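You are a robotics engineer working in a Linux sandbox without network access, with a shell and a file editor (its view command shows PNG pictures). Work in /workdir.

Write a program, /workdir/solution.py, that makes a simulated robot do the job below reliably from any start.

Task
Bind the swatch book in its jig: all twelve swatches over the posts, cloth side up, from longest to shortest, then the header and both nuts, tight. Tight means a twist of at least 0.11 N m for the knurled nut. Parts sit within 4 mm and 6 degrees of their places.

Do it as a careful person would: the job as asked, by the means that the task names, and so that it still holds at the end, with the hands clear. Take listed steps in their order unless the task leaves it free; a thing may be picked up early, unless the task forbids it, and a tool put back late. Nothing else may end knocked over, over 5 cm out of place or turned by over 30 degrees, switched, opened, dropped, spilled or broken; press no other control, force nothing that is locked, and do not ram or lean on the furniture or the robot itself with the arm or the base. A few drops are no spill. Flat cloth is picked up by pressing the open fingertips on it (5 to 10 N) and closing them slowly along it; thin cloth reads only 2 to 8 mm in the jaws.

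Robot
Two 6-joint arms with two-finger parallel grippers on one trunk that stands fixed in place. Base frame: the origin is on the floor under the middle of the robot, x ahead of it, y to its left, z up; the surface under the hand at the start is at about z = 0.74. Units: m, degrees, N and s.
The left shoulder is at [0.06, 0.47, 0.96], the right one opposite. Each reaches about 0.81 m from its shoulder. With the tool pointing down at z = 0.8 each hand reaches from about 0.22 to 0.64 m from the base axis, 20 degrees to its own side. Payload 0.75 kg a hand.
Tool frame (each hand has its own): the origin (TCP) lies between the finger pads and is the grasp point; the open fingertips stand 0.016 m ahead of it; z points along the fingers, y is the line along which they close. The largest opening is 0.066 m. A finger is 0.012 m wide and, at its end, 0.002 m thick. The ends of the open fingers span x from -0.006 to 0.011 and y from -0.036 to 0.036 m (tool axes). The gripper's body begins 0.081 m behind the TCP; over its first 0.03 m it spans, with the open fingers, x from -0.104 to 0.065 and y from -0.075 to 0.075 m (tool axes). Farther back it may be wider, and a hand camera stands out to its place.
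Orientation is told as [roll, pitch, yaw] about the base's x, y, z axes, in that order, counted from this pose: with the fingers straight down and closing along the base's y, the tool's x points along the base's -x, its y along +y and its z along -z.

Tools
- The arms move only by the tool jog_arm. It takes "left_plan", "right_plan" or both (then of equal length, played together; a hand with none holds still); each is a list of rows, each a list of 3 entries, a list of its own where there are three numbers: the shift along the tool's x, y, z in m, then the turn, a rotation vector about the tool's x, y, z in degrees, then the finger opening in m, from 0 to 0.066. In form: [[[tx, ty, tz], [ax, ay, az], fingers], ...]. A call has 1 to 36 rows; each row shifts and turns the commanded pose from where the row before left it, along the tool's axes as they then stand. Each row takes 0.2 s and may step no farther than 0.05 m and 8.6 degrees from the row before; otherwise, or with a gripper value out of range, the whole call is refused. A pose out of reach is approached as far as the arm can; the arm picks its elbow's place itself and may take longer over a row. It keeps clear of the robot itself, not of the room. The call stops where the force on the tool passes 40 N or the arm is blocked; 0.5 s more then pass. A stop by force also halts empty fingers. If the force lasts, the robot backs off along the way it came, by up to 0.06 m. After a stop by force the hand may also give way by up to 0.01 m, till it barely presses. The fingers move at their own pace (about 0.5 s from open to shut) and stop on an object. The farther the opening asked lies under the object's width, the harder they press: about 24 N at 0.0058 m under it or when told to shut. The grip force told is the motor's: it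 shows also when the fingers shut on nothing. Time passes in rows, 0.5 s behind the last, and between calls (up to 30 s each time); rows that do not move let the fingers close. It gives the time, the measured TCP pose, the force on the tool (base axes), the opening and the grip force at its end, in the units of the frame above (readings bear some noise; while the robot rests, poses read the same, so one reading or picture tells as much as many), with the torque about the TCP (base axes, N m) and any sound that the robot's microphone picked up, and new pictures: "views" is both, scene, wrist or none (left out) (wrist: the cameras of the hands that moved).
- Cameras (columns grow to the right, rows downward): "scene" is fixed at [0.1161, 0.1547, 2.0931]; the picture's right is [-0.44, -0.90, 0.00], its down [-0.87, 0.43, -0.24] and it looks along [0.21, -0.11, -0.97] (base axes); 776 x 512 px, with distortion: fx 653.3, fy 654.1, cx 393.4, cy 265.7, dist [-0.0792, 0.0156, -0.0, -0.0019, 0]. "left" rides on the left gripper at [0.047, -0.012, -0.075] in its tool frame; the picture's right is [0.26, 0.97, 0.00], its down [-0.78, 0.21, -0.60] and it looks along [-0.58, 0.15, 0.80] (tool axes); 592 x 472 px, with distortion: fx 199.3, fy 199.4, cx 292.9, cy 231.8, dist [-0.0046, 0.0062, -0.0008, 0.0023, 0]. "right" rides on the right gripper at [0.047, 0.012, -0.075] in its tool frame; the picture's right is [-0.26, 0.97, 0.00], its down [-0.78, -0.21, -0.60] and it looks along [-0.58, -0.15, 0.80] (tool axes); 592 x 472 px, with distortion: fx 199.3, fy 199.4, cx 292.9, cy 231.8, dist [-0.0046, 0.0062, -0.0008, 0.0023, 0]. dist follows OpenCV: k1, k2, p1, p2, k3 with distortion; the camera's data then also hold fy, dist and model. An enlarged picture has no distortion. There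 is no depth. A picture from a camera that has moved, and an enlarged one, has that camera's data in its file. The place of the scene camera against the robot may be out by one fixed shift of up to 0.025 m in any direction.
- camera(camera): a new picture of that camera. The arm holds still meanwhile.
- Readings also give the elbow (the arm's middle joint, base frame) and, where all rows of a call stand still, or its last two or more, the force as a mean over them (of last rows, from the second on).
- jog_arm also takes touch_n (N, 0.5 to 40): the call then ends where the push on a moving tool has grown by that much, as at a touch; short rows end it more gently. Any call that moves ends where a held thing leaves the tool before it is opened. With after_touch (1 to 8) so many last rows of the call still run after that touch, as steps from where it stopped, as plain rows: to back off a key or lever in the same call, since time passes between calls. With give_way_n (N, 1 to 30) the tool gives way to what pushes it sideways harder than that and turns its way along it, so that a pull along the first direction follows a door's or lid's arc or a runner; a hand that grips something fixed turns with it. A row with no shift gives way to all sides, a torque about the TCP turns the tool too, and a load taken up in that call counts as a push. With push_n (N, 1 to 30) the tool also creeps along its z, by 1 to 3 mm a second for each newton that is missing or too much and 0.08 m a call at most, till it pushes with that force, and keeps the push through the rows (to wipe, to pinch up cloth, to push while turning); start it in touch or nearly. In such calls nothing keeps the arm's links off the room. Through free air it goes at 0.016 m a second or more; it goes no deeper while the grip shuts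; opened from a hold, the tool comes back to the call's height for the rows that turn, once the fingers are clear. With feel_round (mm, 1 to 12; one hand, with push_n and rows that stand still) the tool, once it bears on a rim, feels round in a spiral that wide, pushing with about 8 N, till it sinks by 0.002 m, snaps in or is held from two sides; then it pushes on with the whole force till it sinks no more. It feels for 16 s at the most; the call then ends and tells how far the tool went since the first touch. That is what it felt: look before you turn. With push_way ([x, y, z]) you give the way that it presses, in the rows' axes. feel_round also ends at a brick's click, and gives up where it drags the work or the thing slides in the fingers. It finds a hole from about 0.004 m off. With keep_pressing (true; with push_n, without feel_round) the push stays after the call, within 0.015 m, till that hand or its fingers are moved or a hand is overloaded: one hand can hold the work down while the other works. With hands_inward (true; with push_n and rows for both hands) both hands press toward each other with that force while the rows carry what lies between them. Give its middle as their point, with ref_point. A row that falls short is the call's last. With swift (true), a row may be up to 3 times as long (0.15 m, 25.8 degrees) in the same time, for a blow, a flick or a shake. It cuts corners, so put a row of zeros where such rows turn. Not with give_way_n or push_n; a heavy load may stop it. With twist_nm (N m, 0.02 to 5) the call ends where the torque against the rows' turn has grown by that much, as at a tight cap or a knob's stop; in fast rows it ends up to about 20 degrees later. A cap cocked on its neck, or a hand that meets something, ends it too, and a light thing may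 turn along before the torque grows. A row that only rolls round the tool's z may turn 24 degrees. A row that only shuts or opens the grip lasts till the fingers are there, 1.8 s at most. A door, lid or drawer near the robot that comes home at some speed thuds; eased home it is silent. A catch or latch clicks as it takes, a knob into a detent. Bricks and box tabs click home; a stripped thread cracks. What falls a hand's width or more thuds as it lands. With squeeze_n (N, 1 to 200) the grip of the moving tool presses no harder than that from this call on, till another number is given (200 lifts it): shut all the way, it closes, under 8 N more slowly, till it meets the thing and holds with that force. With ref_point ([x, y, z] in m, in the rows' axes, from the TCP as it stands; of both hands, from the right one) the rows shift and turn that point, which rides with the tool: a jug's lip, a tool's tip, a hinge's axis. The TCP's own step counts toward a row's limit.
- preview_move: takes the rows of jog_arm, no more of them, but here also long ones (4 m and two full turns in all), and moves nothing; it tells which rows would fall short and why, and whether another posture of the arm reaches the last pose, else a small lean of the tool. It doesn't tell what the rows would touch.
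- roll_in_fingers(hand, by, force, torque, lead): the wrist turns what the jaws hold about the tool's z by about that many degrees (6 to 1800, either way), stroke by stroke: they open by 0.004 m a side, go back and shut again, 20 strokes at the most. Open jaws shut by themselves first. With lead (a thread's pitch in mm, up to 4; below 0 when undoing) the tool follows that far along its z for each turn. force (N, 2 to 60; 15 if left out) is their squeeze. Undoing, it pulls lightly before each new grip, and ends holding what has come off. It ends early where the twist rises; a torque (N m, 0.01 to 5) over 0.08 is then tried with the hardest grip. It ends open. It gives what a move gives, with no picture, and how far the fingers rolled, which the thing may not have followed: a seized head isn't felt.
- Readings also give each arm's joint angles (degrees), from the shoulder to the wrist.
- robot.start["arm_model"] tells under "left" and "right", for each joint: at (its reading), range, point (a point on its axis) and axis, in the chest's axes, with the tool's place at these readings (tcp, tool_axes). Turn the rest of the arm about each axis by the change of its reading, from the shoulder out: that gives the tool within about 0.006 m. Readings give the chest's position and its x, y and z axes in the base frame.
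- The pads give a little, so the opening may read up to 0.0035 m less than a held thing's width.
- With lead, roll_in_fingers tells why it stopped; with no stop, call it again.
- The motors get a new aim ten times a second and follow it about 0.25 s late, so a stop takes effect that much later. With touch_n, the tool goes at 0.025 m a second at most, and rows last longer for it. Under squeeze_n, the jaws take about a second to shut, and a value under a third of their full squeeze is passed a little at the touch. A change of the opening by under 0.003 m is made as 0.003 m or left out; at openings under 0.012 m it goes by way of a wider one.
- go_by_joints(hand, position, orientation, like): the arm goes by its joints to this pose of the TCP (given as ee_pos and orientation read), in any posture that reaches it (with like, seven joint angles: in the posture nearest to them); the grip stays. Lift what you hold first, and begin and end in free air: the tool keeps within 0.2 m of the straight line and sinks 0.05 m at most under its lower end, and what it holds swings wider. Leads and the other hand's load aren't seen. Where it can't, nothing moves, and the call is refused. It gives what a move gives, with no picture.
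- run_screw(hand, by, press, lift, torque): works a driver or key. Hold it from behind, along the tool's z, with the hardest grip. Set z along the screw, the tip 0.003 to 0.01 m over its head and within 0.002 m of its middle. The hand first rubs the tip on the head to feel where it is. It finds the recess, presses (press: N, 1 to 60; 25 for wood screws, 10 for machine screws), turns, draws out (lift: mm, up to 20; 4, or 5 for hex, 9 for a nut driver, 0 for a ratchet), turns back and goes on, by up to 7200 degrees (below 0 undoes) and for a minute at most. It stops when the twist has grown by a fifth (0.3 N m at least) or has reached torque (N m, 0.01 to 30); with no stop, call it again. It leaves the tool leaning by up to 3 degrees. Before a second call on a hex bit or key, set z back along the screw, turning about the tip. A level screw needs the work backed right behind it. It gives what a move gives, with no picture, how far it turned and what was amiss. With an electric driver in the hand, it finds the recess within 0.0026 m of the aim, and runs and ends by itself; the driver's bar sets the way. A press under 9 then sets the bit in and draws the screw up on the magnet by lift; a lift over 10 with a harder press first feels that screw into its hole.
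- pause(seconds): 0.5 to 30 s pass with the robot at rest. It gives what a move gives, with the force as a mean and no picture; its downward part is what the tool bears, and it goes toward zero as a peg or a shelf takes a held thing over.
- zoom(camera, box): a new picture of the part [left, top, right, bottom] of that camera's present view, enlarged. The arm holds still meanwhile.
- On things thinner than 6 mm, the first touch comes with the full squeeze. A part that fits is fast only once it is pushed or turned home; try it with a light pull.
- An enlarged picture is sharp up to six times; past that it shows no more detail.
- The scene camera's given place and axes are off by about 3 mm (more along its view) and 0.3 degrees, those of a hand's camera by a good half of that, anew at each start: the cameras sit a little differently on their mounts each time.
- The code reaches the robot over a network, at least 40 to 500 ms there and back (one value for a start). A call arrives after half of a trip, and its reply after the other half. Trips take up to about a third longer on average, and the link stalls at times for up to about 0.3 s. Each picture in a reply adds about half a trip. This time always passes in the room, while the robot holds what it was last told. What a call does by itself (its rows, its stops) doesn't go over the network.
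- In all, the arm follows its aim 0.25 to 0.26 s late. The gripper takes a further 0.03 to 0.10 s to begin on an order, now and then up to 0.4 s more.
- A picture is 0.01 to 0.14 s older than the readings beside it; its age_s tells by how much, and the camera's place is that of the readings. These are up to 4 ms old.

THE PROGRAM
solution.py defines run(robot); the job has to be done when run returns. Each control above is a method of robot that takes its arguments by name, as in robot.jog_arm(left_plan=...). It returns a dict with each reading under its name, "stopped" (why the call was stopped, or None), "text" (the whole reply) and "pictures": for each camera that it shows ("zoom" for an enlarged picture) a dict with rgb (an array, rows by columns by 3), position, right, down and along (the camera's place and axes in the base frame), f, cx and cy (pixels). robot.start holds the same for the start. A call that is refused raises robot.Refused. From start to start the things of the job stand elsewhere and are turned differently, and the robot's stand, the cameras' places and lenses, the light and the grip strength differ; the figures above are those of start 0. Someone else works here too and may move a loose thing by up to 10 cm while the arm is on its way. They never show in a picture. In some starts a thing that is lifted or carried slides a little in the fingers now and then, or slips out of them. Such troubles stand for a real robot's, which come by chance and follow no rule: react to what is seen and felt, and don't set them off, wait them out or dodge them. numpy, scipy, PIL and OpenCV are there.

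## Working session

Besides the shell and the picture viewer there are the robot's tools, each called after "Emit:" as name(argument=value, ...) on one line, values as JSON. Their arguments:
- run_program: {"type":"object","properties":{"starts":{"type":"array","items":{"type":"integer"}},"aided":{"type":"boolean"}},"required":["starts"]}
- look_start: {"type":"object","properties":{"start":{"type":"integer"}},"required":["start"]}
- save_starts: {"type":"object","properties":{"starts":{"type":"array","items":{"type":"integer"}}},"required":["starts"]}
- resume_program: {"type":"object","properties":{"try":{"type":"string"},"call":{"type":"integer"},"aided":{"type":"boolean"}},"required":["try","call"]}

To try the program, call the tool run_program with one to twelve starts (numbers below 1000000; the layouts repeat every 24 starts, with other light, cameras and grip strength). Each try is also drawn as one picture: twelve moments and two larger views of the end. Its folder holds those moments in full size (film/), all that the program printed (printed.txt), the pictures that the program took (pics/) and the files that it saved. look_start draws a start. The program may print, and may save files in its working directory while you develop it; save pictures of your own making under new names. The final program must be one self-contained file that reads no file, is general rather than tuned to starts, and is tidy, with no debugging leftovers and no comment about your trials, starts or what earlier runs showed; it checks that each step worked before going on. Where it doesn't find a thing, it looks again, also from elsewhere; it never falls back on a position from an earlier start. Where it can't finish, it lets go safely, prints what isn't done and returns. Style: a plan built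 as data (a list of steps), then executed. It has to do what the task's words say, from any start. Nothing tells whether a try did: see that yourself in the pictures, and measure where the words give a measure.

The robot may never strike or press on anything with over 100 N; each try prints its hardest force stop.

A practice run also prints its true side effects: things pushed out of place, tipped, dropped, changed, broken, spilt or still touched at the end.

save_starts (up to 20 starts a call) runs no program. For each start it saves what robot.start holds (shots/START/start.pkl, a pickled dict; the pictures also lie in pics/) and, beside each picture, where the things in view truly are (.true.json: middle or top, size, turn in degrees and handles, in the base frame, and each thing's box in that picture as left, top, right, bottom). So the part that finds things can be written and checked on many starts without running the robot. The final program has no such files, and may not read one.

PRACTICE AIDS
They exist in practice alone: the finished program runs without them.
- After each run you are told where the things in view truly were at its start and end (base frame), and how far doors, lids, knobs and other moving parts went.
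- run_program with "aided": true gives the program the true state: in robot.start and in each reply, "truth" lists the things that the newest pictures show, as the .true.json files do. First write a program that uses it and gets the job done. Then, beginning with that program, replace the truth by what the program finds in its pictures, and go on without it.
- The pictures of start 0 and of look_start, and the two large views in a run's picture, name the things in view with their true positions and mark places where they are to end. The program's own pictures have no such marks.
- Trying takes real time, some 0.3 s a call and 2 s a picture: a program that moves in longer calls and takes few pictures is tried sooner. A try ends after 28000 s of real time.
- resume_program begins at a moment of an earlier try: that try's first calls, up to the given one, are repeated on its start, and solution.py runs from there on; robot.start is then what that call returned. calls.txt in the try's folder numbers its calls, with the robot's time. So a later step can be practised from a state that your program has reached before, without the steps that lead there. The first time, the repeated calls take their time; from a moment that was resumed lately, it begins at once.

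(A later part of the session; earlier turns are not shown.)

```bash
cd /workdir && cat src/i_nuts.py src/j_job.py
```

```text
# ---------------------------------------------------------------- the nuts

LEAD_IN = 0.003               # how far a centred nut drops over its post before the thread takes
RUN_DOWN = 0.006              # and how far it runs on the thread
SEATED = 0.0014               # the widest gap that a picture shows under a seated nut
NIP = 28 * DEG                # in longer strokes a nut that no longer turns would roll out of the fingers
SNUG, TIGHT, HARD = 0.06, 0.11, 0.22          # twists, which the arm counts beyond the friction of its joints


def sight_header(arm, table, nut, T):
    """One picture of the header and of a nut at about this pose; gives the view and the header's pose in it, if it shows."""
    header = table.header
    view = arm.look(np.vstack([apply(header.T, header.corners(0.002)[::2]), apply(T, nut.corners(0.005))]))
    bare = view.covered.copy()
    view.cover(nut.corners(0.001), T)
    for other in table.nuts:
        if other.placed and other is not nut:
            view.cover(other.corners(0.002), other.T)
    found = best_pose(view, header, [(header.T, [0.004, 0.004, 0.003, 0.5 * DEG, 0.5 * DEG, 3 * DEG])], 0.008)
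    view.covered = bare
    return view, found


def gap_under(arm, table, nut):
    """Looks for a nut on its post and gives the gap between it and the header; None if it is not there."""
    expected = nut.T if nut.placed else shift(z=RUN_DOWN) @ table.seat(nut)
    view, header = sight_header(arm, table, nut, expected)
    found = best_pose(view, nut, [(shift(z=rise) @ expected, [0.003, 0.003, 0.002, DEG, DEG, 1e-4]) for rise in (0, -0.005, 0.004)], 0.006)
    if found is None:
        return None
    x, y, z = apply(inv(table.header.T if header is None else header) @ found, FOOT) - (0, nut.post, 0)
    note("  NUT", mm((x, y, z)), "to go", mm(nut.to_go), "NO HEADER" if header is None else "", TRUE_NUT(arm))
    if np.hypot(x, y) > (0.008 if header is None else 0.004):
        return None
    nut.T = level(*found[:3, 3])
    if header is None:
        return nut.to_go
    nut.to_go = np.clip(nut.to_go, z - 0.0013 if z > SEATED else -np.inf, max(z, 0) + 0.0003)
    return z


def swing_round(arm, place, hold, end, pace=7.5 * DEG, **options):
    """Swings the hand about the upright through a place, as far as this azimuth."""
    start = heading(arm.pose @ inv(hold))
    count = int(abs(end - start) / pace) + 1
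    arm.move(*[level(*place, azimuth) @ hold for azimuth in np.linspace(start, end, count + 1)[1:]], **options)


def turn_nut(arm, nut, hold, angle, twist, pace=7.5 * DEG):
    """Turns the gripped nut clockwise and opens the fingers; tells whether its twist ended the stroke."""
    start, stiff = heading(arm.pose @ inv(hold)), False
    try:
        swing_round(arm, nut.T[:3, 3] - PITCH * angle / (2 * np.pi) * UP, hold, start - angle, pace, free=False, twist_nm=twist)
    except Stopped as stop:
        stiff = "torque" in str(stop)
        if not stiff:
            raise
    advance = PITCH * (start - heading(arm.pose @ inv(hold))) / (2 * np.pi)
    note("  TURN", "%.0f of %.0f" % (advance / PITCH * 360, angle / DEG), "%.3f" % twist, "STIFF" if stiff else "free", mm(arm.pose[:3, 3] - apply(nut.T @ hold, (0, 0, 0))), mm(arm.width))
    nut.T, nut.to_go = shift(z=-advance) @ nut.T, nut.to_go - advance
    arm.grip(NUT_OPENING)
    return stiff


def sight_tip(arm, table, over):
    """Holds the nut as low over its post as still lets the camera see the tip, and measures both in one picture."""
    nut = arm.held
    for higher in (0, 0.004, 0.008, 0.014):
        eye = apply(inv(arm.load), arm.mount[:3, 3])
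        clear = 0.003 + higher + 0.012 * (eye[2] + NUT_HEIGHT) / -eye[0]
        travel(arm, arm.pulled_in(over(clear + 0.004)))
        arm.move(arm.pulled_in(over(clear), 0), step=0.004)
        view, header = sight_header(arm, table, nut, arm.pose @ arm.load)
        view.cover(nut.corners(), inspect(arm, view))
        tip = None if header is None else fit_tip(view, header, nut.post)
        if tip is not None:
            return tip
    raise Trouble("the post for %s is not to be seen" % nut.name)


def start_nut(arm, table):
    """Sets the held nut on its post and turns it into the thread."""
    nut, seat = arm.held, table.seat(arm.held)
    half = np.clip(stroke_of(arm, seat, inv(arm.load)), 15 * DEG, 45 * DEG)
    tip = apply(table.header.T, (0, nut.post, TIP_ABOVE_HEADER))

    def over(rise):
        return level(*tip - FOOT + rise * UP, arm.azimuth(seat) + half) @ inv(arm.load)
    for _ in range(4):
        tip = sight_tip(arm, table, over)
        arm.settle(over(0.002), apply(arm.load, FOOT), across=0.001, height=0.003, tries=3)
        for stir in (0, 0.0013, 0.002, 0.003):
            arm.creep(over(-LEAD_IN - 0.003), apply(arm.load, FOOT), free=False, stir=stir)
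            sunk = tip - apply(inspect(arm), FOOT)
            note("  SUNK", mm(stir), mm(sunk))
            if sunk[2] > 0.7 * LEAD_IN:
                break
        if sunk[2] > 0.7 * LEAD_IN and np.hypot(*sunk[:2]) < 0.004:
            nut.T, nut.placed, nut.to_go, arm.held = level(*tip - FOOT - LEAD_IN * UP), True, RUN_DOWN, None
            turn_nut(arm, nut, inv(arm.load), 2 * half, TIGHT)
            return
    raise Trouble("%s did not go onto its post" % nut.name)


def surround(arm, table, nut, hold, half):
    """Brings the open fingers round a nut on its post, at the start of a stroke; gives the gap under the nut."""
    def goal():
        return level(*nut.T[:3, 3], arm.azimuth(nut.T) + half) @ hold
    measured = None
    if arm.in_step and np.linalg.norm(arm.miss(goal())) < 0.01:
        swing_round(arm, nut.T[:3, 3], hold, arm.azimuth(nut.T) + half)
        measured = gap_under(arm, table, nut)
    for rise in (0.02, 0.03, 0.012):
        if measured is None:
            arm.opening = NUT_OPENING
            travel(arm, arm.pulled_in(shift(z=rise) @ goal()))
            measured = gap_under(arm, table, nut)
            if measured is not None:
                arm.move(goal(), step=0.008)
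                measured = gap_under(arm, table, nut) or measured
    if measured is None:
        nut.placed, nut.T = False, None
        raise Trouble("%s is not on its post" % nut.name)
    arm.settle(goal(), across=0.0015, tries=3)
    return measured


def run_down(arm, table, nut, hold):
    """Turns a nut till it bears on the header: in long strokes at first, in short ones near the end."""
    def stroke(longest):
        return np.clip(2 * np.pi * (nut.to_go - 0.0003) / PITCH, 40 * DEG, longest)
    twist, stiff = SNUG, False
    for _ in range(70):
        planned = stroke(2 * stroke_of(arm, table.seat(nut), hold))
        if surround(arm, table, nut, hold, planned / 2) < SEATED and (stiff or nut.to_go < -0.0015):
            return
        twist = min(twist + 0.015 * stiff, TIGHT)
        arm.grip(0)
        stiff = turn_nut(arm, nut, hold, stroke(planned), twist)
    raise Trouble("%s does not run down" % nut.name)


def tighten(arm, table, nut, hold):
    """Nips a seated nut up as hard as the fingers can turn it, and feels in between that it resists."""
    def nip(twist):
        surround(arm, table, nut, hold, NIP / 2)
        arm.grip(0)
        return turn_nut(arm, nut, hold, NIP, twist, 3.5 * DEG)
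    nip(HARD)
    nip(HARD)
    if not any(nip(twist) for twist in [TIGHT, 0.09, 0.075] + [SNUG] * 9):
        raise Trouble("%s does not feel tight" % nut.name)
    nip(HARD)
    if surround(arm, table, nut, hold, 0) > SEATED + 0.0005:
        raise Trouble("%s does not bear on the header" % nut.name)


# ---------------------------------------------------------------- the job

class Job:
    """The robot's two arms and its table; each method is a step, which raises Trouble if it did not work."""

    def __init__(self, robot):
        self.arms = [Arm(robot, name) for name in ("left", "right")]
        self.table = Table(robot)
        self.working = None       # the arm that is not parked
        self.upset = False        # whether the last step went wrong
        self.stack_seen = True    # whether the stack has been looked at since then

    def use(self, arm):
        """Parks the other arm, so that this one has the table to itself."""
        if self.working not in (None, arm):
            travel(self.working, park_pose(self.working))
        self.working = arm
        return arm

    def clear_the_view(self):
        for arm in self.arms:
            arm.swing_to(arm.posture(park_pose(arm)))

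    def survey(self):
        self.use(None)
        self.table.survey()

    def calibrate(self, arm):
        calibrate(self.use(arm), self.table)

    def leg_at_posts(self, part):
        leg = cheapest(final_legs(self.arms, self.table, Room(self.arms, self.table, part), part))
        self.use(leg.arm)
        return replace(leg, grasp=leg.hold)

    def look_at_posts(self, part):
        """Looks whether a part is on the posts already; tells whether it is."""
        table, leg = self.table, self.leg_at_posts(part)
        arm, seat = leg.arm, table.seat(part)
        if part.kind == "nut":
            seat = level(*seat[:3, 3], arm.azimuth(seat))
        arm.opening = OPEN
        travel(arm, arm.pulled_in(raised(seat @ leg.hold, POST_TOP + 0.025)))
        if part.kind != "nut":
            return look_at_stack(arm, table, part, table.posts)
        part.to_go = RUN_DOWN
        part.placed = gap_under(arm, table, part) is not None
        return part.placed

    def find(self, part):
        """Looks for a part from above, on the posts, and with each hand, till its place is known."""
        if part.T is None:
            self.survey()
        if part.T is not None and part.missed_at is not None and lies_at(part, part.T, part.missed_at):
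            part.T = part.missed_at = None
        if all(other.placed for other in self.table.under(part)) and (part.T is None or self.table.over_posts(part)):
            self.look_at_posts(part)
        for arm in self.arms:
            if part.T is None:
                look_around(self.use(arm), self.table, part)
        if part.T is None:
            raise Trouble("%s is not to be found" % part.name)

    def carry(self, leg):
        note("== LEG", leg.part.name, leg.arm.name, "cost %.1f" % leg.cost, "lean %.0f" % (np.arccos(-leg.hold[2, 2]) / DEG), show(leg.part.T), "STOP " + show(leg.stop) if leg.stop is not None else "")
        self.use(leg.arm)
        if not take(self.table, leg):
            return
        if leg.stop is not None:
            set_down(leg.arm, self.table, leg.stop)
        elif leg.part.kind == "nut":
            start_nut(leg.arm, self.table)
        else:
            thread(leg.arm, self.table)

    def free_small_parts(self):
        """Takes nuts and header aside if the stack would later be in the way of the hand that fetches them."""
        arms, table = self.arms, self.table
        for _ in range(6):
            legs = (way_aside(arms, table, part) for part in table.nuts + [table.header] if part.T is not None and gets_shut_in(arms, table, part))
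            leg = next(filter(None, legs), None)
            if leg is None:
                return
            self.carry(leg)

    def check_stack(self, top):
        top.placed = False
        self.stack_seen = self.look_at_posts(top)
        if not self.stack_seen:
            top.T = None

    def put_on(self, part):
        """Brings a part onto the posts, after any that belongs under it and has come off."""
        for _ in range(12):
            due = next((other for other in self.table.under(part) + [part] if not other.placed), None)
            if due is None:
                return
            self.find(due)
            if due.placed:
                continue
            if self.table.caught(due):
                ease_home(self.table, self.leg_at_posts(due))
            elif not self.stack_seen and due.kind != "nut" and self.table.under(due) and not self.table.on_others(due):
                self.check_stack(self.table.under(due)[-1])
            else:
                self.carry(next_leg(self.arms, self.table, due))
        raise Trouble("%s does not get home" % part.name)

    def screw_down(self, nut):
        self.put_on(nut)
        leg = self.leg_at_posts(nut)
        run_down(leg.arm, self.table, nut, leg.hold)

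    def tighten(self, nut):
        if not nut.placed or nut.to_go > 0.0005:
            self.screw_down(nut)
        leg = self.leg_at_posts(nut)
        tighten(leg.arm, self.table, nut, leg.hold)

    def check_book(self):
        self.use(None)
        wrong = self.table.out_of_order()
        if wrong:
            raise Trouble("not to be seen in the stack: " + ", ".join(part.name for part in wrong))

    def withdraw(self):
        """Empties the working hand and parks it."""
        if self.working is not None:
            empty_hand(self.working, self.table)
        self.use(None)

    def start_afresh(self):
        self.withdraw()
        self.table.survey()
        self.upset = self.stack_seen = False


@dataclass
class Step:
    what: str
    action: callable
    args: tuple = ()
    vital: bool = True        # whether the later steps depend on it


def make_plan(job):
    table = job.table
    plan = [Step("take the arms out of the camera's view", job.clear_the_view), Step("find the parts", job.survey)]
    plan += [Step("locate the %s hand" % arm.name, job.calibrate, (arm,)) for arm in job.arms]
    plan += [Step("look the table over", job.survey), Step("clear the ground round the jig", job.free_small_parts, vital=False)]
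    plan += [Step("put %s over the posts" % part.name, job.put_on, (part,)) for part in table.swatches + [table.header]]
    for nut in table.nuts:
        plan += [Step("screw %s down" % nut.name, job.screw_down, (nut,), vital=False),
                 Step("tighten %s" % nut.name, job.tighten, (nut,), vital=False)]
    plan += [Step("retighten %s" % nut.name, job.tighten, (nut,), vital=False) for nut in table.nuts]
    return plan + [Step("check the book", job.check_book)]


def attempt(job, step, tries=5):
    """Does a step; after a mishap, starts afresh from what the table then shows. Tells whether it worked."""
    for _ in range(tries):
        try:
            if job.upset:
                job.start_afresh()
            note("==== STEP", step.what, _)
            step.action(*step.args)
            return True
        except Exception as trouble:
            job.upset = True
            print("Trouble with the step '%s': %s" % (step.what, trouble))
            note("!!!!", traceback.format_exc(limit=-3) if not isinstance(trouble, Trouble) else repr(trouble))
    return False


def run(robot):
    job = Job(robot)
    plan, undone = make_plan(job), []
    for index, step in enumerate(plan):
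        if not attempt(job, step):
            undone += plan[index:] if step.vital else [step]
            if step.vital:
                break
    attempt(job, Step("take the hands clear", job.withdraw), 3)
    print("Not done: " + "; ".join(step.what for step in undone) if undone else "The book is bound.")
```

```bash
cd /workdir && cat src/c_arm.py src/f_calibrate.py
```

```text
# ---------------------------------------------------------------- an arm

JOINTS = [0, 1, 3, 4, 5, 6]
FINGERTIPS = shift(0.0025, 0, 0.016)          # in the frame of the robot's TCP
TIP_HALF = 0.0049
STRAIGHT, STRETCH = 0.606, 0.594              # from shoulder to wrist: the most there is, and the most in use
LEAST_BEND = 11 * DEG                         # of the wrist, which cannot be moved through straight
CALIBRATION_DOUBT = np.r_[np.array([0.7, 1, 1, 3, 3, 3]) * DEG,      # joint offsets
                          [0.02, 0.02, 0.01], [0.4 * DEG] * 3,       # base
                          [0.001, 0.001, 0.002], [0.2 * DEG] * 3,    # hand
                          [1.5 * DEG] * 5]                           # sag for each metre of lever
MOUNT_DOUBT = [0.002] * 3 + [0.25 * DEG] * 3
# A joint sticks till its command is this far ahead, going the negative or the positive way.
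LEAD = np.array([[-0.12, -0.3, -0.9, -0.25, -0.35, -0.2], [0.12, -0.3, 0.0, 0.2, 0.25, 0.1]]) * DEG
LEAD_DOUBT = np.array([0.08, 0.35, 0.25, 0.12, 0.15, 0.1]) * DEG
LIFT_LEAD = 3.6 * DEG                         # more for the shoulder going up, for each metre of lever
JITTER = np.array([0.0008] * 3 + [0.12 * DEG] * 3)                   # with which a command is carried out


def finger_edges(opening):
    edges = []
    for side in (-1, 1):
        near, far = np.array([TIP_HALF, side * opening / 2, 0]), np.array([-TIP_HALF, side * opening / 2, 0])
        inner, outer = np.array([-0.38, side * 0.11, -1]), np.array([0.19, side * 0.47, -1])
        back = near + (0, side * 0.00247, 0)
        edges += [line(near + 0.15 * (far - near), near + 0.85 * (far - near), (0, -side, 0), 10),
                  line(far + 0.002 * inner, far + 0.02 * inner, (0, -side, 0), 12),
                  line(back + 0.002 * outer, back + 0.02 * outer, (1, 0, 0), 12)]
    return np.vstack(edges)


def finger_corners(opening, side):
    y = opening / 2
    corners = [(TIP_HALF, y, 0), (-TIP_HALF, y, 0), (TIP_HALF, y + 0.0025, 0),
               (-0.028, y + 0.0066, -0.06), (0.0163, y + 0.031, -0.06), (0.027, y + 0.0066, -0.06)]
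    return np.array(corners) * (1, side, 1)


def ahead_of_trunk(T):
    """How much nearer to the robot's trunk a hand at the height of the table could come."""
    forward, reversed_by = T[..., 0, 2], np.maximum(T[..., 0, 0], 0)
    return T[..., 0, 3] - 0.241 - 0.018 * T[..., 0, 1] ** 2 - forward * (0.095 + 0.2 * (forward > 0) * reversed_by)


class Arm:
    """One arm: where its fingertips truly are, and how to get them somewhere in spite of friction."""

    def __init__(self, robot, name):
        self.robot, self.name = robot, name
        self.side = 1 if name == "left" else -1
        model, chest = robot.start["arm_model"][name], np.array(robot.start["chest position"])
        self.zero = np.array(model["at"])[JOINTS] * DEG
        self.limits = np.array(model["range"])[JOINTS] * DEG
        self.points = np.array(model["point"])[JOINTS] + chest
        self.axes = unit(np.array(model["axis"])[JOINTS])
        self.home = frame(Rotation.from_matrix(np.array(model["tool_axes"]).T).as_matrix(), model["tcp"] + chest)
        self.wrist = apply(inv(self.home @ FINGERTIPS), self.points[4])
        self.errors = np.zeros(len(CALIBRATION_DOUBT))
        self.lens = View(robot.start["pictures"][name])
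        self.told_mount = inv(self.home @ FINGERTIPS) @ self.lens.T
        self.mount = self.told_mount
        self.opening = OPEN
        self.held = self.load = None          # the part in the fingers, and its pose in the hand's frame
        self.taken_at = self.taken_from = None          # the hand's pose and the part's, as it took that part
        self.read(robot.start)
        self.command, self.in_step = self.tcp, False          # after a stop, the command is only roughly known
        self.way = np.zeros(6)
        self.lead, self.lead_doubt = LEAD.ravel().copy(), np.diag(np.tile(LEAD_DOUBT, 2) ** 2)

    # ---- kinematics

    def chain(self, q):
        """The TCP as the motors would tell it, and its Jacobian."""
        R, p, axes, points = np.eye(3), np.zeros(3), [], []
        for axis, point, angle in zip(self.axes, self.points, q - self.zero):
            axes.append(R @ axis)
            points.append(R @ point + p)
            R = R @ turn(axis * angle)
            p = points[-1] - R @ point
        T = frame(R, p) @ self.home
        return T, np.c_[np.cross(axes, T[:3, 3] - points), axes].T

    def hand(self, q, errors=None):
        """The true pose of the fingertips at these joint readings."""
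        e = self.errors if errors is None else errors
        lever = self.chain(q)[1][2]
        sag = [0, e[18] * lever[1] + e[19] * lever[2], e[20] * lever[2], e[21] * lever[3], e[22] * lever[4], 0]
        base = nudge(shift(*self.points[1]), e[6:12]) @ shift(*-self.points[1])
        return nudge(base @ self.chain(q + e[:6] + sag)[0] @ FINGERTIPS, e[12:18])

    def joints_for_tcp(self, T, q):
        for _ in range(30):
            here, J = self.chain(q)
            miss = np.r_[T[:3, 3] - here[:3, 3], turn_of(T @ inv(here))]
            if abs(miss).max() < 2e-6:
                return q
            step = np.linalg.solve(J.T @ J + 1e-7 * np.eye(6), J.T @ miss)
            q = q + step * min(1.0, 0.3 / abs(step).max())
        raise Trouble("a pose is out of reach")

    def joints_for(self, T, q):
        for _ in range(3):
            q = self.joints_for_tcp(T @ inv(self.hand(q)) @ self.chain(q)[0], q)
        return q

    def outstretch(self, T):
        """The line from the shoulder to the wrist for a pose of the hand."""
        return T[..., :3, :3] @ self.wrist + T[..., :3, 3] - self.points[1] - self.errors[6:9]

    def slopes(self, T):
        """How steeply the upper arm rises, and how far the wrist is bent, for a pose of the hand."""
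        span = self.outstretch(T)
        length = np.linalg.norm(span, axis=-1)
        rise, fold = np.arcsin(span[..., 2] / length), np.arccos(np.minimum(length / STRAIGHT, 1))
        forearm = unit(span * (1, 1, 0)) * np.cos(rise - fold)[..., None] + UP * np.sin(rise - fold)[..., None]
        bend = np.arccos(np.clip((forearm * T[..., :3, 2]).sum(-1), -1, 1))
        return rise + fold, np.where(T[..., 2, 2] < forearm[..., 2] + 0.3 * bend, bend, 0)

    @property
    def lowest_slope(self):
        return self.slopes(self.hand(np.array([35 * DEG, self.limits[1, 1], 40 * DEG, 0, 25 * DEG, 0])))[0]

    def azimuth(self, T):
        """The direction from the shoulder to a place."""
        return np.arctan2(T[..., 1, 3] - self.points[1, 1], T[..., 0, 3] - self.points[1, 0])

    def allowed(self, q):
        margin = np.array([3, 0, 22, 3, 3, 4]) * DEG
        return bool(np.all((q > self.limits[:, 0] + margin) & (q < self.limits[:, 1] - margin)) and q[4] > 4 * DEG)

    def posture(self, T):
        """Joint readings that put the hand there, elbow up; None if there are none."""
        span = self.outstretch(T)
        if np.linalg.norm(span) > STRETCH or np.hypot(*span[:2]) < 0.15:
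            return None
        azimuth = np.arctan2(span[1], span[0])
        q = np.array([-self.side * azimuth, 20 * DEG, 90 * DEG, 0, 60 * DEG, -self.side * wrap(azimuth - heading(T))])
        try:
            q = self.joints_for(T, q)
        except Trouble:
            return None
        q[5] = wrap(q[5])
        told = self.chain(q)[0] @ FINGERTIPS
        return q if self.allowed(q) and (told[2, 3] > TABLE + 0.1 or ahead_of_trunk(told) > 0.004) else None

    def pulled_in(self, T, spare=0.002, bend=LEAST_BEND):
        """The pose, drawn toward the shoulder as far as the reach demands, and turned down to keep the wrist bent."""
        for _ in range(8):
            span = self.outstretch(T)
            excess = np.hypot(*span[:2]) - np.sqrt((STRETCH - spare) ** 2 - span[2] ** 2)
            T = shift(*(-max(excess, 0) * unit(span[:2]))) @ T
            lack = bend - self.slopes(T)[1]
            if lack < 0.2 * DEG:
                break
            T = frame(turn(0.7 * lack * unit(np.cross(UP, span))) @ T[:3, :3], T[:3, 3])
        return T

    # ---- readings

    def read(self, reply):
        self.reply = reply
        R = Rotation.from_euler("xyz", reply[self.name + "_orientation"], degrees=True).as_matrix() @ DOWN
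        self.tcp = frame(R, reply[self.name + "_ee_pos"])
        self.width = reply[self.name + "_gripper_width"]
        q = np.array(reply[self.name + "_joint angles"])[JOINTS] * DEG
        here, J = self.chain(q)
        weigh = np.diag([1e4] * 3 + [1e3] * 3) ** 2
        miss = np.r_[self.tcp[:3, 3] - here[:3, 3], turn_of(self.tcp @ inv(here))]
        self.q = q + np.linalg.solve(J.T @ weigh @ J + 1e6 * np.eye(6), J.T @ weigh @ miss)

    @property
    def pose(self):
        return self.hand(self.q) @ inv(self.chain(self.q)[0]) @ self.tcp

    def look(self, points=None, T=np.eye(4)):
        """A picture from the hand's camera; enlarged around the points, if any are given."""
        if points is None:
            view = View(self.robot.camera(camera=self.name)["pictures"][self.name])
        else:
            self.lens.T = self.pose @ self.mount
            view = enlarged(self.robot, self.name, self.lens, apply(T, points))
        told = view.T @ inv(self.told_mount) @ inv(FINGERTIPS)
        view.hand = self.hand(self.q) @ inv(self.chain(self.q)[0]) @ told
        view.T = view.hand @ self.mount
        for side in (-1, 1):
            view.cover(finger_corners(self.width, side), view.hand, margin=2 + view.focal[0] / 200)
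        return view

    # ---- motion

    def swing_to(self, q):
        """A free move by the joints, which also makes the commanded pose known."""
        goal = self.chain(q + self.lead_at(q, np.zeros(6))[0])[0]
        angles = Rotation.from_matrix(goal[:3, :3] @ DOWN).as_euler("xyz", degrees=True)
        self.read(self.robot.go_by_joints(hand=self.name, position=goal[:3, 3].tolist(), orientation=angles.tolist(),
                                          like=np.insert(q / DEG, 2, 0).tolist()))
        self.command, self.in_step, self.way = goal, True, np.zeros(6)

    def leg(self, A, B, q, step):
        """Joint readings, a row apart, that take the hand from A to B with the wrist on a straight line."""
        start, end = apply(A, self.wrist), apply(B, self.wrist)
        yaw = wrap(heading(B) - heading(A))
        bend = min(self.slopes(A)[1], self.slopes(B)[1], 22 * DEG) - 2 * DEG
        for spin in (yaw, yaw - np.sign(yaw) * 2 * np.pi):
            rest = turn_of(inv(A) @ level(0, 0, 0, -spin) @ B)
            count = int(np.ceil(max(np.linalg.norm(B[:3, 3] - A[:3, 3]) / step, np.linalg.norm(end - start) / step,
                                    np.hypot(spin, np.linalg.norm(rest)) / min(8 * DEG, step * 6), 1)))
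            path = [q]
            for t in np.arange(1, count + 1) / count:
                R = turn((0, 0, t * spin)) @ A[:3, :3] @ turn(t * rest)
                T = frame(R, start + t * (end - start) - R @ self.wrist)
                path.append(self.joints_for(T if self.slopes(T)[1] > bend else self.pulled_in(T, bend=bend), path[-1]))
            if self.allowed(path[-1]) and max(abs(p[5]) for p in path) < self.limits[5, 1]:
                return path[1:]
        raise Trouble("the joints do not allow a move")

    def move(self, *poses, step=0.03, free=True, **options):
        """Takes the hand through the poses; free says that nothing should hold it back."""
        path, last = [], self.pose
        for T in poses:
            path += self.leg(last, T, path[-1] if path else self.q, step)
            last = T
        self.follow(path, free, **options)

    def lead_at(self, q, way):
        """How far the command has to be ahead of the joints, and how that rests on what was learnt."""
        share = np.c_[np.diag(1 - way), np.diag(1 + way)] / 2
        lead = share @ self.lead
        lead[1] += share[1, 1] * LIFT_LEAD * self.chain(q)[1][2, 1]
        return lead, share

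    def follow(self, path, free=True, **options):
        """Plays joint readings as rows, each led by the lag that friction and sag will cause."""
        stuck_at, before, way, aims = self.q, self.q, np.zeros(6), []
        for q in path:
            moving = abs(q - stuck_at) > 0.04 * DEG
            way, stuck_at = np.where(moving, np.sign(q - stuck_at), way), np.where(moving, q, stuck_at)
            aims.append(np.minimum(q + self.lead_at(q, way)[0], self.limits[:, 1] - 0.2 * DEG))
        self.play([self.chain(q)[0] for q in aims], **options)
        self.way = np.where(way == 0, self.way, way)
        if free and self.in_step:
            self.learn(aims[-1] - self.q, way, self.q - before, len(path) > 1)

    def learn(self, lag, way, travel, surely_moved):
        """Updates the leads from the joints that slid, or that should have and did not."""
        drift = np.tile(LEAD_DOUBT, 2) * (0.12 + 0.6 * abs(travel[1:5]).max())
        self.lead_doubt += np.diag(drift ** 2)
        expected, share = self.lead_at(self.q, way)
        surprise = lag - expected
        telling = (way != 0) & (surely_moved | (way * travel > 0.05 * DEG) | (way * surprise > 0))
        spread = inv(self.chain(self.q)[1]) * JITTER
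        noise = (spread @ spread.T + np.diag(LEAD_DOUBT / 4) ** 2)[np.ix_(telling, telling)]
        share = share[telling]
        gain = self.lead_doubt @ share.T @ inv(share @ self.lead_doubt @ share.T + noise)
        self.lead += gain @ surprise[telling]
        self.lead_doubt -= gain @ share @ self.lead_doubt

    def play(self, commands, **options):
        rows, aims = [], [self.command]
        for T in commands:
            d = gap(aims[-1], T)
            count = int(max(np.linalg.norm(d[:3]) / 0.048, np.linalg.norm(d[3:]) / (8.4 * DEG))) + 1
            for k in range(count):
                d = gap(aims[-1], T) / (count - k)
                rows.append([d[:3].tolist(), (d[3:] / DEG).tolist(), self.opening])
                aims.append(nudge(aims[-1], d))
        for first in range(0, len(rows), 36):
            self.read(self.robot.jog_arm(**{self.name + "_plan": rows[first:first + 36]}, **options))
            self.command = aims[min(first + 36, len(rows))]
            if self.reply["stopped"] or "out of reach" in self.reply["text"]:
                self.command, self.in_step = self.chain(self.q + self.lead_at(self.q, np.zeros(6))[0])[0], False
                raise Stopped(self.reply["stopped"] or "a pose is out of reach")

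    def grip(self, opening):
        self.opening = opening
        self.play([self.command])

    def creep(self, T, point=(0, 0, 0), free=True, stir=0.0):
        """A short move that brings a point riding with the hand to where it is at this pose, and stirs it there.

        The hand rather leans a little than turn back a stiff joint, which would land less exactly.
        """
        weigh = 1 / np.array([0.0002, 0.0002, 0.0005, 1.0 * DEG, 1.0 * DEG, 0.2 * DEG])
        ease = np.array([5, 1, 1, 5, 5, 5]) * DEG
        for _ in range(3):
            q = self.q
            for _ in range(2):
                here, (tcp, J) = self.hand(q) @ inv(self.hand(self.q)) @ self.pose, self.chain(q + self.errors[:6])
                J[:3] += np.cross(J[3:].T, apply(inv(here @ inv(FINGERTIPS)), apply(here, point)) @ tcp[:3, :3].T).T
                miss = np.r_[apply(T, point) - apply(here, point), turn_of(T @ inv(here))]
                q = q + np.linalg.lstsq(np.r_[weigh[:, None] * J, np.diag(1 / ease)], np.r_[weigh * miss, (self.q - q) / ease], rcond=None)[0]
            slight = ((q - self.q) * self.way < 0) & (abs(q - self.q) < np.array([0, 0.2, 0.5, 0, 0, 0]) * DEG)
            ease = np.where(slight, 1e-6, ease)
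        count = int(np.linalg.norm(apply(T, point) - apply(self.pose, point)) / 0.005) + 1
        path = [self.q + (q - self.q) * (k + 1) / count for k in range(count)]
        if stir:
            sway = np.linalg.pinv(J[:2] * (1, 0, 0, 0, 1, 0))
            path += [q + sway @ (np.cos(k * 0.8), np.sin(k * 0.8)) * stir * np.sin(np.pi * k / 24) for k in range(1, 25)]
        self.follow(path, free)

    def miss(self, T, point=(0, 0, 0)):
        return apply(self.pose, point) - apply(T, point)

    def settle(self, T, point=(0, 0, 0), across=0.001, height=0.002, tries=5):
        """Creeps till the point is at its place; tells whether it got there."""
        for attempt in range(tries + 1):
            miss = self.miss(T, point)
            askew = abs(turn_of(self.pose @ inv(T))[2]) * HOLE_Y
            note("   settle", attempt, mm(miss), mm(askew))
            if np.hypot(*miss[:2]) + askew < across and abs(miss[2]) < height:
                return True
            if attempt < tries:
                self.creep(T, point)
        return False


def enlarged(robot, camera, whole, points):
    """An enlarged picture of the part of a camera's view that holds the points."""
    uv = whole.project(points)
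    size = np.array([whole.width, whole.height], float)
    low, high = np.clip(uv.min(0), 0, size), np.clip(uv.max(0), 0, size)
    half = size / 2 * np.clip(((high - low) / size).max(), 1 / 6, 0.98)
    middle = np.clip((low + high) / 2, half, size - half)
    box = [int(v) for v in np.r_[middle - half, middle + half]]
    return View(robot.zoom(camera=camera, box=box)["pictures"]["zoom"])


# ---------------------------------------------------------------- where a hand truly is

TRAVEL = 0.875                # height of the fingertips on the way from place to place


def park_pose(arm):
    return shift(0.02, arm.side * 0.22, 0.92) @ pointing(0, -arm.side * 90 * DEG)


def within_reach(arm, T):
    """The pose, leaned forward as far as the shoulder's lower stop demands."""
    for lean in np.arange(0, 8, 0.5) * DEG:
        leaned = T @ frame(turn((0, -lean, 0)))
        if arm.slopes(leaned)[0] > arm.lowest_slope + 0.2 * DEG:
            return leaned
    raise Trouble("a pose is out of reach")


def travel(arm, T):
    """Up, across and down."""
    if not arm.in_step:
        with suppress(Trouble):
            arm.move(arm.pulled_in(raised(arm.pose, TRAVEL)), step=0.015)
        arm.swing_to(arm.q if arm.allowed(arm.q) else arm.posture(park_pose(arm)))
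    arm.move(arm.pulled_in(raised(arm.pose, TRAVEL)), arm.pulled_in(raised(T, TRAVEL)), T)


def fit_fingers(arm, view):
    """The place of the camera on the hand, from the fingers in its picture, and how sure that is."""
    covered, view.covered = view.covered, np.zeros_like(view.covered)
    edges = finger_edges(arm.width)
    fit = fit_pose(view, lambda pose: [(edges, darkness, 0.0)], view.T @ inv(arm.mount), MOUNT_DOUBT, 0.003,
                   view.T @ inv(arm.told_mount))
    view.covered = covered
    return gap(view.T @ inv(arm.told_mount), fit.T), fit.support[0]


def match_heads(view, swatches, slack):
    """Pairs the heads in a picture with known swatches, allowing for one common shift."""
    x, y = view.T[:2, 3] + 0.1 * view.T[:2, 2]
    heads = find_heads(view, RIBS + SWATCH_THICK, span(x, 0.25), span(y, 0.25))
    if not heads:
        return []
    offsets = np.array([[T[:2, 3] - part.T[:2, 3] for part in swatches] for T in heads])
    shifts = [d for d in offsets.reshape(-1, 2) if np.linalg.norm(d) < slack] + [np.zeros(2)]
    common = max(shifts, key=lambda d: np.exp(-((offsets - d) ** 2).sum(2) / 0.02 ** 2).sum() - np.linalg.norm(d) / 0.1)
    pairs = []
    for i, j in np.argwhere(np.linalg.norm(offsets - common, axis=2) < 0.025):
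        T = heads[i] @ level(0, 0, 0, 0 if heads[i][:3, 0] @ swatches[j].T[:3, 0] > 0 else np.pi)
        fit = fit_part(view, swatches[j], T, [0.02, 0.02, 0.02, slack, slack, 0.1], 0.002)
        if convincing(fit):
            pairs.append((swatches[j], fit.T))
    return pairs


def calibrate(arm, table):
    """Learns the arm's errors from pictures of the swatches, taken with the hand in several postures."""
    swatches = [part for part in table.swatches if part.T is not None and not part.placed]
    own = sorted(swatches, key=lambda part: -arm.side * part.T[1, 3])[:6]
    board, posts = np.mean([part.T[:2, 3] for part in own], axis=0), table.posts[:2, 3]
    holes = np.array([(0, -HOLE_Y, 0), (0, HOLE_Y, 0)])
    sightings, mounts = [], []

    def misses(scaled):
        rows = [scaled]
        for q, told, known, rays in sightings:
            local = apply(inv(arm.hand(q, scaled * CALIBRATION_DOUBT) @ told @ arm.mount), known)
            rows.append((local - rays * np.linalg.norm(local, axis=1)[:, None]).ravel() / 0.001)
        return np.concatenate(rows)

    for place, z, lean, yaw in [(board - (0.03, 0), 0.92, 0, 0), (board, 0.88, 0, -50), (board + (0.06, 0), 0.88, 30, 0),
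                                (board - (0.1, 0), 0.88, -10, 25), (board - (0.08, 0.1 * arm.side), 0.88, 25, -80),
                                (posts - (0.16, 0), 0.88, 0, 60), (posts - (0.05, 0), 0.88, 30, 0),
                                (posts, 0.88, 20, -50), (posts - (0.06, 0), 0.88, 10, 10)]:
        arm.move(arm.pulled_in(shift(*place, z) @ pointing(lean * DEG, arm.side * yaw * DEG), 0.01))
        view = arm.look()
        mounts.append(fit_fingers(arm, view))
        best = sorted(mounts, key=lambda m: -m[1])[:max(len(mounts) * 2 // 3, 1)]
        arm.mount = inv(nudge(inv(arm.told_mount), np.median([m[0] for m in best], axis=0)))
        pairs = match_heads(view, swatches, 0.025 if len(sightings) > 1 else 0.06)
        if len(pairs) >= 2:
            sightings.append((arm.q, inv(arm.hand(arm.q)) @ view.hand, np.vstack([apply(part.T, holes) for part, _ in pairs]),
                              unit(np.vstack([apply(inv(view.T) @ T, holes) for _, T in pairs]))))
            result = least_squares(misses, arm.errors / CALIBRATION_DOUBT, loss="soft_l1", f_scale=2)
            arm.errors = result.x * CALIBRATION_DOUBT
        note("cal", arm.name, len(pairs), "fingers %.2f" % mounts[-1][1], mm(mounts[-1][0][:3]),
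             "before", mm(np.mean([gap(p.T, T)[:3] for p, T in pairs], axis=0)) if pairs else None, "rms %.2f" % np.std(result.fun[23:]) if sightings else "")
    note("errors", np.round(arm.errors[:6] / DEG, 2), mm(arm.errors[6:9]), np.round(arm.errors[9:12] / DEG, 2), mm(arm.errors[12:15]), np.round(arm.errors[15:] / DEG, 2))
    if len(sightings) < 4 or np.median(abs(result.fun[len(CALIBRATION_DOUBT):])) > 1.5:
        raise Trouble("the %s hand could not be located" % arm.name)


def look_around(arm, table, part):
    """Looks for a part with a hand's camera, from one place after another."""
    for x, y in [(0.25, 0.35), (0.45, 0.35), (0.62, 0.3), (0.52, 0.12), (0.4, -0.02), (0.22, 0.08)]:
        if part.T is None:
            travel(arm, arm.pulled_in(shift(x, arm.side * y, 0.88) @ pointing(0), 0.01))
            view = arm.look()
            x, y = view.T[:2, 3] + 0.1 * view.T[:2, 2]
            table.spot(view, table_colour(view), span(x, 0.18), span(y, 0.18), SEEN_CLOSE)
            table.map_heights()
```

```bash
cd /workdir && cat dev/show.py dev/fits.py | head -150; cat /tmp/lg.py; grep -n "nut\|!!!!" runs/041_start226/notes.txt | head -80
```

```text
"""show.py run:call[:kind[:k]] ... -> /tmp/m.png with the k-th locate() of these calls, run anew (green expected, red result)"""
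import sys; sys.path.insert(0,'/workdir/dev')
from fits import *
out=[]
for a in sys.argv[1:]:
    a=a.split(':'); run=glob.glob('runs/'+a[0].replace('_','_start'))[0]; fs=pics(run)
    L=[it for it in items(run) if it['name']=='locate' and it['n']==int(a[1]) and (len(a)<3 or it['part'][0]==a[2])]
    it=L[int(a[3]) if len(a)>3 else 0]
    v=view_of(run,it,fs); part=Part(*it['part']); f=locate(v,part,*it['a'],**it['k'])
    print(':'.join(a),dshow(gap(it['a'][0],f.T)),f.seen,f.support)
    im=draw(v,part,[it['a'][0],f.T]); cv2.putText(im,':'.join(a),(5,20),0,.6,(255,255,0),2); out.append(im)
save(grid(out,3 if len(out)>4 else 2),scale=.85 if len(out)>4 else 1)
import sys; sys.path.insert(0,'/workdir/dev')
from replay import *
import zlib, sol
def pics(run):
    fs=[f for f in glob.glob(run+'/pics/*.png') if not f.split('/')[-1].startswith('000_')]
    return sorted(fs,key=lambda f:int(f.split('/')[-1].split('_')[0]))
def view_of(run,it,fs=None):
    v=View(load((fs or pics(run))[it['pic']-1])); v.T=it['T']; v.hand=it['hand']
    v.covered=np.frombuffer(zlib.decompress(it['covered']),np.uint8).reshape(v.height,v.width).copy(); return v
def items(run): return pickle.load(open(run+'/fits.pkl','rb'))
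def draw(v,part,Ts,scale=1):
    img=cv2.resize(v.img*(1-.3*v.covered[...,None]),None,fx=scale,fy=scale,interpolation=cv2.INTER_CUBIC)
    for T,c in zip(Ts,[(0,255,0),(255,0,0),(0,255,255)]):
        for e,_,_ in edges_of(v,part,T)(T):
            for u in v.project(e[:,:3],T): cv2.circle(img,tuple(np.clip((u+.5)*scale,-999,9999).astype(int).tolist()),1,c,-1)
    return img
def state(run,n):
    import base64
    return thaw(None, base64.b64encode(open(f'{run}/state_{n}.bin','rb').read()))
def heightpic(tb,v,part=None,box=(.2,.72,-.2,.35),scale=1):
    xs,ys=np.arange(box[0],box[1],CELL),np.arange(box[2],box[3],CELL)
    im=v.patch(shift(z=TABLE),xs,ys)[0]; pts=v.patch(shift(z=TABLE),xs,ys)[2]
    h=np.clip((tb.heights(part)[cells(pts)]-TABLE)/.025,0,1)
    im2=im*.6; im2[...,2]+=h*150
    return np.hstack([im[::-1,::-1],im2[::-1,::-1]])
def surveys(run): return [int(f.split('/')[-1].split('_')[0]) for f in pics(run) if 'scene' in f]
import sys,pickle,glob,numpy as np
run=glob.glob('/workdir/runs/'+sys.argv[1].replace('_','_start'))[0]; a,b=int(sys.argv[2]),int(sys.argv[3]); arm=sys.argv[4]
for n,name,k,r in pickle.load(open(run+'/log.pkl','rb')):
    if a<=n<=b and name in('jog_arm','go_by_joints'): print(n,name,len(k.get(arm+'_plan',[])),r[arm+'_ee_pos'],r[arm+'_orientation'],'F',r[arm+'_force'],r[arm+'_gripper_width'],r['stopped'])
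27:54 t84 == LEG the left nut left cost 14.1 lean 51 [623.6  78.2 756. ] yaw 0.0 tilt [-0.  0.] STOP [696. 300. 756.] yaw -60.0 tilt [0. 0.]
28:56 t100     fit the left nut 0.52 [-1.   0.6  0.3] [ 0.5  0.2 -0. ] [0.17 0.29] [1.   0.88]
29:56 t100     fit the left nut 0.52 [-0.4 -0.3 -0.1] [0.  0.2 0. ] [0.21 0.5 ] [0.8 0.5]
30:56 t100     fit the left nut 0.52 [-1.8  1.5  0.7] [ 1.1  0.  -0. ] [0.17 0.29] [1.   0.88]
31:56 t100     fit the left nut 0.40 [-1.3 -1.3  0.7] [-0.7  0.1  0. ] [0.38 0.57] [0.33 0.44]
32:56 t100     fit the left nut 0.57 [-2.   2.5  0.7] [ 1.4 -0.1  0. ] [0.21 0.32] [1.   0.78]
33:56 t100     fit the left nut 0.54 [-0.7 -0.2 -0.3] [ 5.4  0.3 -0. ] [0.04 0.39] [1. 1.]
34:56 t100     fit the left nut 0.63 [-0.7 -1.8  1.1] [8.  0.3 0. ] [0.29 0.32] [1.   0.67]
35:56 t100     fit the left nut 0.58 [-0.2  3.6  0.3] [-18.9   0.   -0. ] [0.17 0.5 ] [0.   0.93]
36:56 t100     fit the left nut 0.70 [ 0.2  2.  -0.3] [-18.1   0.1   0. ] [0.42 0.36] [1.  0.4]
37:56 t100     fit the left nut 0.00 [ 1.1  0.2 -3.3] [12.   0.7  0. ] [0.29 0.21] [0. 0.]
38:56 t100     fit the left nut 0.27 [ 0.7 -3.6  3.5] [10.1  0.   0. ] [0.   0.39] [0.   0.55]
39:56 t100     fit the left nut 0.42 [ 0.1 -2.6 -0.4] [-12.9  -0.   -0. ] [0.5  0.36] [0.08 0.9 ]
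40:56 t100     fit the left nut 0.31 [ -0.7  -2.8 -10. ] [ 0.8 -0.1 -0. ] [0.   0.79] [0.   0.32]
41:56 t100     fit the left nut 0.35 [ 0.6  0.5 -0.5] [-10.5   1.6  -0. ] [0.5  0.46] [0.67 0.  ]
42:56 t100     fit the left nut 0.19 [-0.4  0.4 -2. ] [-11.9  -0.1  -0. ] [0.04 0.54] [1.  0.2]
43:56 t100     fit the left nut 0.58 [ 0.3 -2.2 -0.4] [-6.2  0.9 -0. ] [0.  0.5] [0.   0.93]
44:56 t100     fit the left nut 0.36 [-0.8 -7.9 -6.1] [-3.2  0.4  0. ] [0.   0.75] [0.   0.38]
45:56 t100   refit the left nut False
46:58 t102     fit the left nut 0.00 [0. 0. 0.] [-0.  0.  0.] [0. 0.] [0. 0.]
47:58 t102     fit the left nut 0.00 [0. 0. 0.] [-0.  0.  0.] [0. 0.] [0. 0.]
48:58 t102     fit the left nut 0.00 [0. 0. 0.] [-0.  0.  0.] [0. 0.] [0. 0.]
49:58 t102     fit the left nut 0.00 [0. 0. 0.] [-0.  0.  0.] [0. 0.] [0. 0.]
50:58 t102     fit the left nut 0.00 [0. 0. 0.] [-0.  0.  0.] [0. 0.] [0. 0.]
51:58 t102     fit the left nut 0.00 [0. 0. 0.] [0. 0. 0.] [0. 0.] [0. 0.]
52:58 t102     fit the left nut 0.00 [ 0. -0.  0.] [-0. -0. -0.] [0. 0.] [0. 0.]
53:58 t102     fit the left nut 0.00 [0. 0. 0.] [0. 0. 0.] [0. 0.] [0. 0.]
54:58 t102     fit the left nut 0.00 [0. 0. 0.] [ 0. -0. -0.] [0. 0.] [0. 0.]
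55:58 t102     fit the left nut 0.00 [0. 0. 0.] [-0. -0.  0.] [0. 0.] [0. 0.]
56:58 t102     fit the left nut 0.00 [ 0.  0. -0.] [-0.  0. -0.] [0. 0.] [0. 0.]
57:58 t102     fit the left nut 0.00 [ 0.  0. -0.] [0. 0. 0.] [0. 0.] [0. 0.]
58:58 t102     fit the left nut 0.00 [ 0. -0.  0.] [ 0. -0. -0.] [0. 0.] [0. 0.]
59:58 t102     fit the left nut 0.00 [0. 0. 0.] [ 0. -0.  0.] [0. 0.] [0. 0.]
60:58 t102     fit the left nut 0.00 [0. 0. 0.] [-0.  0. -0.] [0. 0.] [0. 0.]
61:58 t102     fit the left nut 0.00 [ 0. -0. -0.] [ 0.  0. -0.] [0. 0.] [0. 0.]
62:58 t102     fit the left nut 0.00 [0. 0. 0.] [-0. -0.  0.] [0. 0.] [0. 0.]
63:58 t102   refit the left nut False
64:60 t105     fit the left nut 0.00 [-0.6  1.  -0.1] [-0.  0. -0.] [0.54 0.  ] [0. 0.]
65:60 t105     fit the left nut 0.00 [ 3.3  1.5 -5.4] [-0.1 -0.2 -0. ] [0.54 0.  ] [0. 0.]
66:60 t105     fit the left nut 0.00 [-4.6  0.4  5.3] [ 0.1  0.2 -0. ] [0.54 0.  ] [0. 0.]
67:60 t105     fit the left nut 0.00 [ 1.5  1.4 -3.6] [-0.4 -0.3  0. ] [0.54 0.  ] [0. 0.]
68:60 t105     fit the left nut 0.00 [-3.   0.4  3.9] [ 0.5  0.4 -0. ] [0.58 0.  ] [0. 0.]
69:60 t105     fit the left nut 0.58 [-0.4  1.8  1.1] [-4.   0.8  0. ] [0.   0.54] [0.   0.87]
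70:60 t105     fit the left nut 0.00 [-2.  -2.4  0.2] [ 9.4 -3.7 -0. ] [1. 0.] [0. 0.]
71:60 t105     fit the left nut 0.67 [-0.1  0.1  0.8] [ 0.8  0.5 -0. ] [0.   0.64] [0.   0.83]
72:60 t105     fit the left nut 0.00 [-1.8  1.5  0.3] [-15.7  -3.6  -0. ] [1.   0.04] [0. 0.]
73:60 t105     fit the left nut 0.71 [-0.4 -1.1  1.5] [17.2  0.5  0. ] [0.   0.61] [0.   0.94]
74:60 t105     fit the left nut 0.00 [-0.3  0.6 -1.4] [-13.5   0.4   0. ] [0.62 0.25] [0. 0.]
75:60 t105     fit the left nut 0.58 [-0.1  1.6  0.4] [-14.5   0.   -0. ] [0.   0.68] [0.   0.68]
76:60 t105     fit the left nut 0.36 [-0.4 -3.7 -0.7] [26.   0.4 -0. ] [0.25 0.36] [1.  0.1]
77:60 t105     fit the left nut 0.58 [-0.1 -0.5  2.1] [16.  -0.1 -0. ] [0.   0.61] [0.   0.76]
78:60 t105     fit the left nut 0.50 [ 0.2 -3.2 -2.2] [ 8.7 -0.3  0. ] [0.62 0.32] [0.53 0.44]
79:60 t105     fit the left nut 0.45 [ 0.2 -2.9 -2.6] [13.5 -0.3  0. ] [0.42 0.36] [0.7 0.2]
80:60 t105     fit the left nut 0.65 [ 0.3  2.7 -0.5] [-14.1  -0.6   0. ] [0.42 0.39] [1.   0.27]
81:60 t105   refit the left nut False
82:60 t105 !!!! Trouble('the left nut is not where it was')
83:70 t114   moved the left nut True [623.6  78.2 756. ] yaw 0.0 tilt [-0.  0.]
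85:70 t114 == LEG the left nut left cost 14.1 lean 51 [623.6  78.2 756. ] yaw 0.0 tilt [-0.  0.] STOP [696. 300. 756.] yaw -60.0 tilt [0. 0.]
86:72 t127     fit the left nut 0.58 [-2.8 -0.2 -0. ] [-0.2 -0.  -0. ] [0.04 0.5 ] [0.   0.93]
87:72 t127     fit the left nut 0.49 [ 7.5 -1.3  0. ] [-0. -0.  0.] [0.04 0.5 ] [0.   0.79]
88:72 t127     fit the left nut 0.00 [0.  0.7 0. ] [-0.2  0.  -0. ] [0.   0.25] [0. 0.]
89:72 t127     fit the left nut 0.29 [ 2.9 -0.9 -4.3] [-0.5  0.  -0. ] [0.33 0.5 ] [0.5  0.14]
90:72 t127     fit the left nut 0.00 [ 0.   0.6 -0. ] [-0.1  0.  -0. ] [0.   0.25] [0. 0.]
91:72 t127     fit the left nut 0.19 [-0.3 -7.   6.1] [-9.2 -0.1 -0. ] [0.58 0.5 ] [0.29 0.07]
92:72 t127     fit the left nut 0.62 [ 3.4  0.6 -0.7] [-2.4 -0.7 -0. ] [0.   0.54] [0.   0.93]
93:72 t127     fit the left nut 0.36 [0.5 1.  0.3] [-16.8  -0.6   0. ] [0.29 0.29] [0.14 0.88]
94:72 t127     fit the left nut 0.49 [ 0.9  2.  -1.5] [-10.7  -0.1  -0. ] [0.33 0.29] [0.75 0.5 ]
95:72 t127     fit the left nut 0.20 [ 0.6 -0.2 -3.2] [-0.8  0.3  0. ] [0.25 0.36] [0.5 0.1]
96:72 t127     fit the left nut 0.30 [ 0.6  0.  -0. ] [2.  0.1 0. ] [0.17 0.32] [1.   0.22]
97:72 t127     fit the left nut 0.84 [ 2.9 -3.7 -0.3] [23.7 -0.7  0. ] [1.  0.5] [0.83 0.86]
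98:72 t127     fit the left nut 0.74 [ 3.8 -2.5 -1.5] [19.  -1.3  0. ] [1.  0.5] [0.75 0.71]
99:72 t127     fit the left nut 0.46 [-0.5  1.8 -0.4] [-25.8   0.2   0. ] [0.62 0.5 ] [0.6  0.29]
100:72 t127     fit the left nut 0.92 [ 2.7  4.3 -0.7] [-34.9  -0.8  -0. ] [0.92 0.5 ] [0.95 0.86]
101:72 t127   refit the left nut [-0.1 -8.4 -5.3] [ 66.3 -71.9  65.1]
714:457 t710 !!!! Trouble('swatch 8 sits too far askew in the fingers')
720:475 t729   moved the left nut True [623.6  78.2 756. ] yaw 0.0 tilt [-0.  0.]
1074:706 t1082 ==== STEP screw the left nut down 0
1076:708 t1084     fit the left nut 0.13 [-2.4  5.7 -2.5] [-0.3  0.3 -0. ] [1. 1.] [0.12 0.14]
1077:708 t1084     fit the left nut 0.26 [-0.1  5.2 -4.3] [-1.4  0.6 -0. ] [1. 1.] [0.17 0.36]
1078:708 t1084     fit the left nut 0.14 [-3.9  1.6 -1.6] [ 0.  0. -0.] [1. 1.] [0.   0.29]
```

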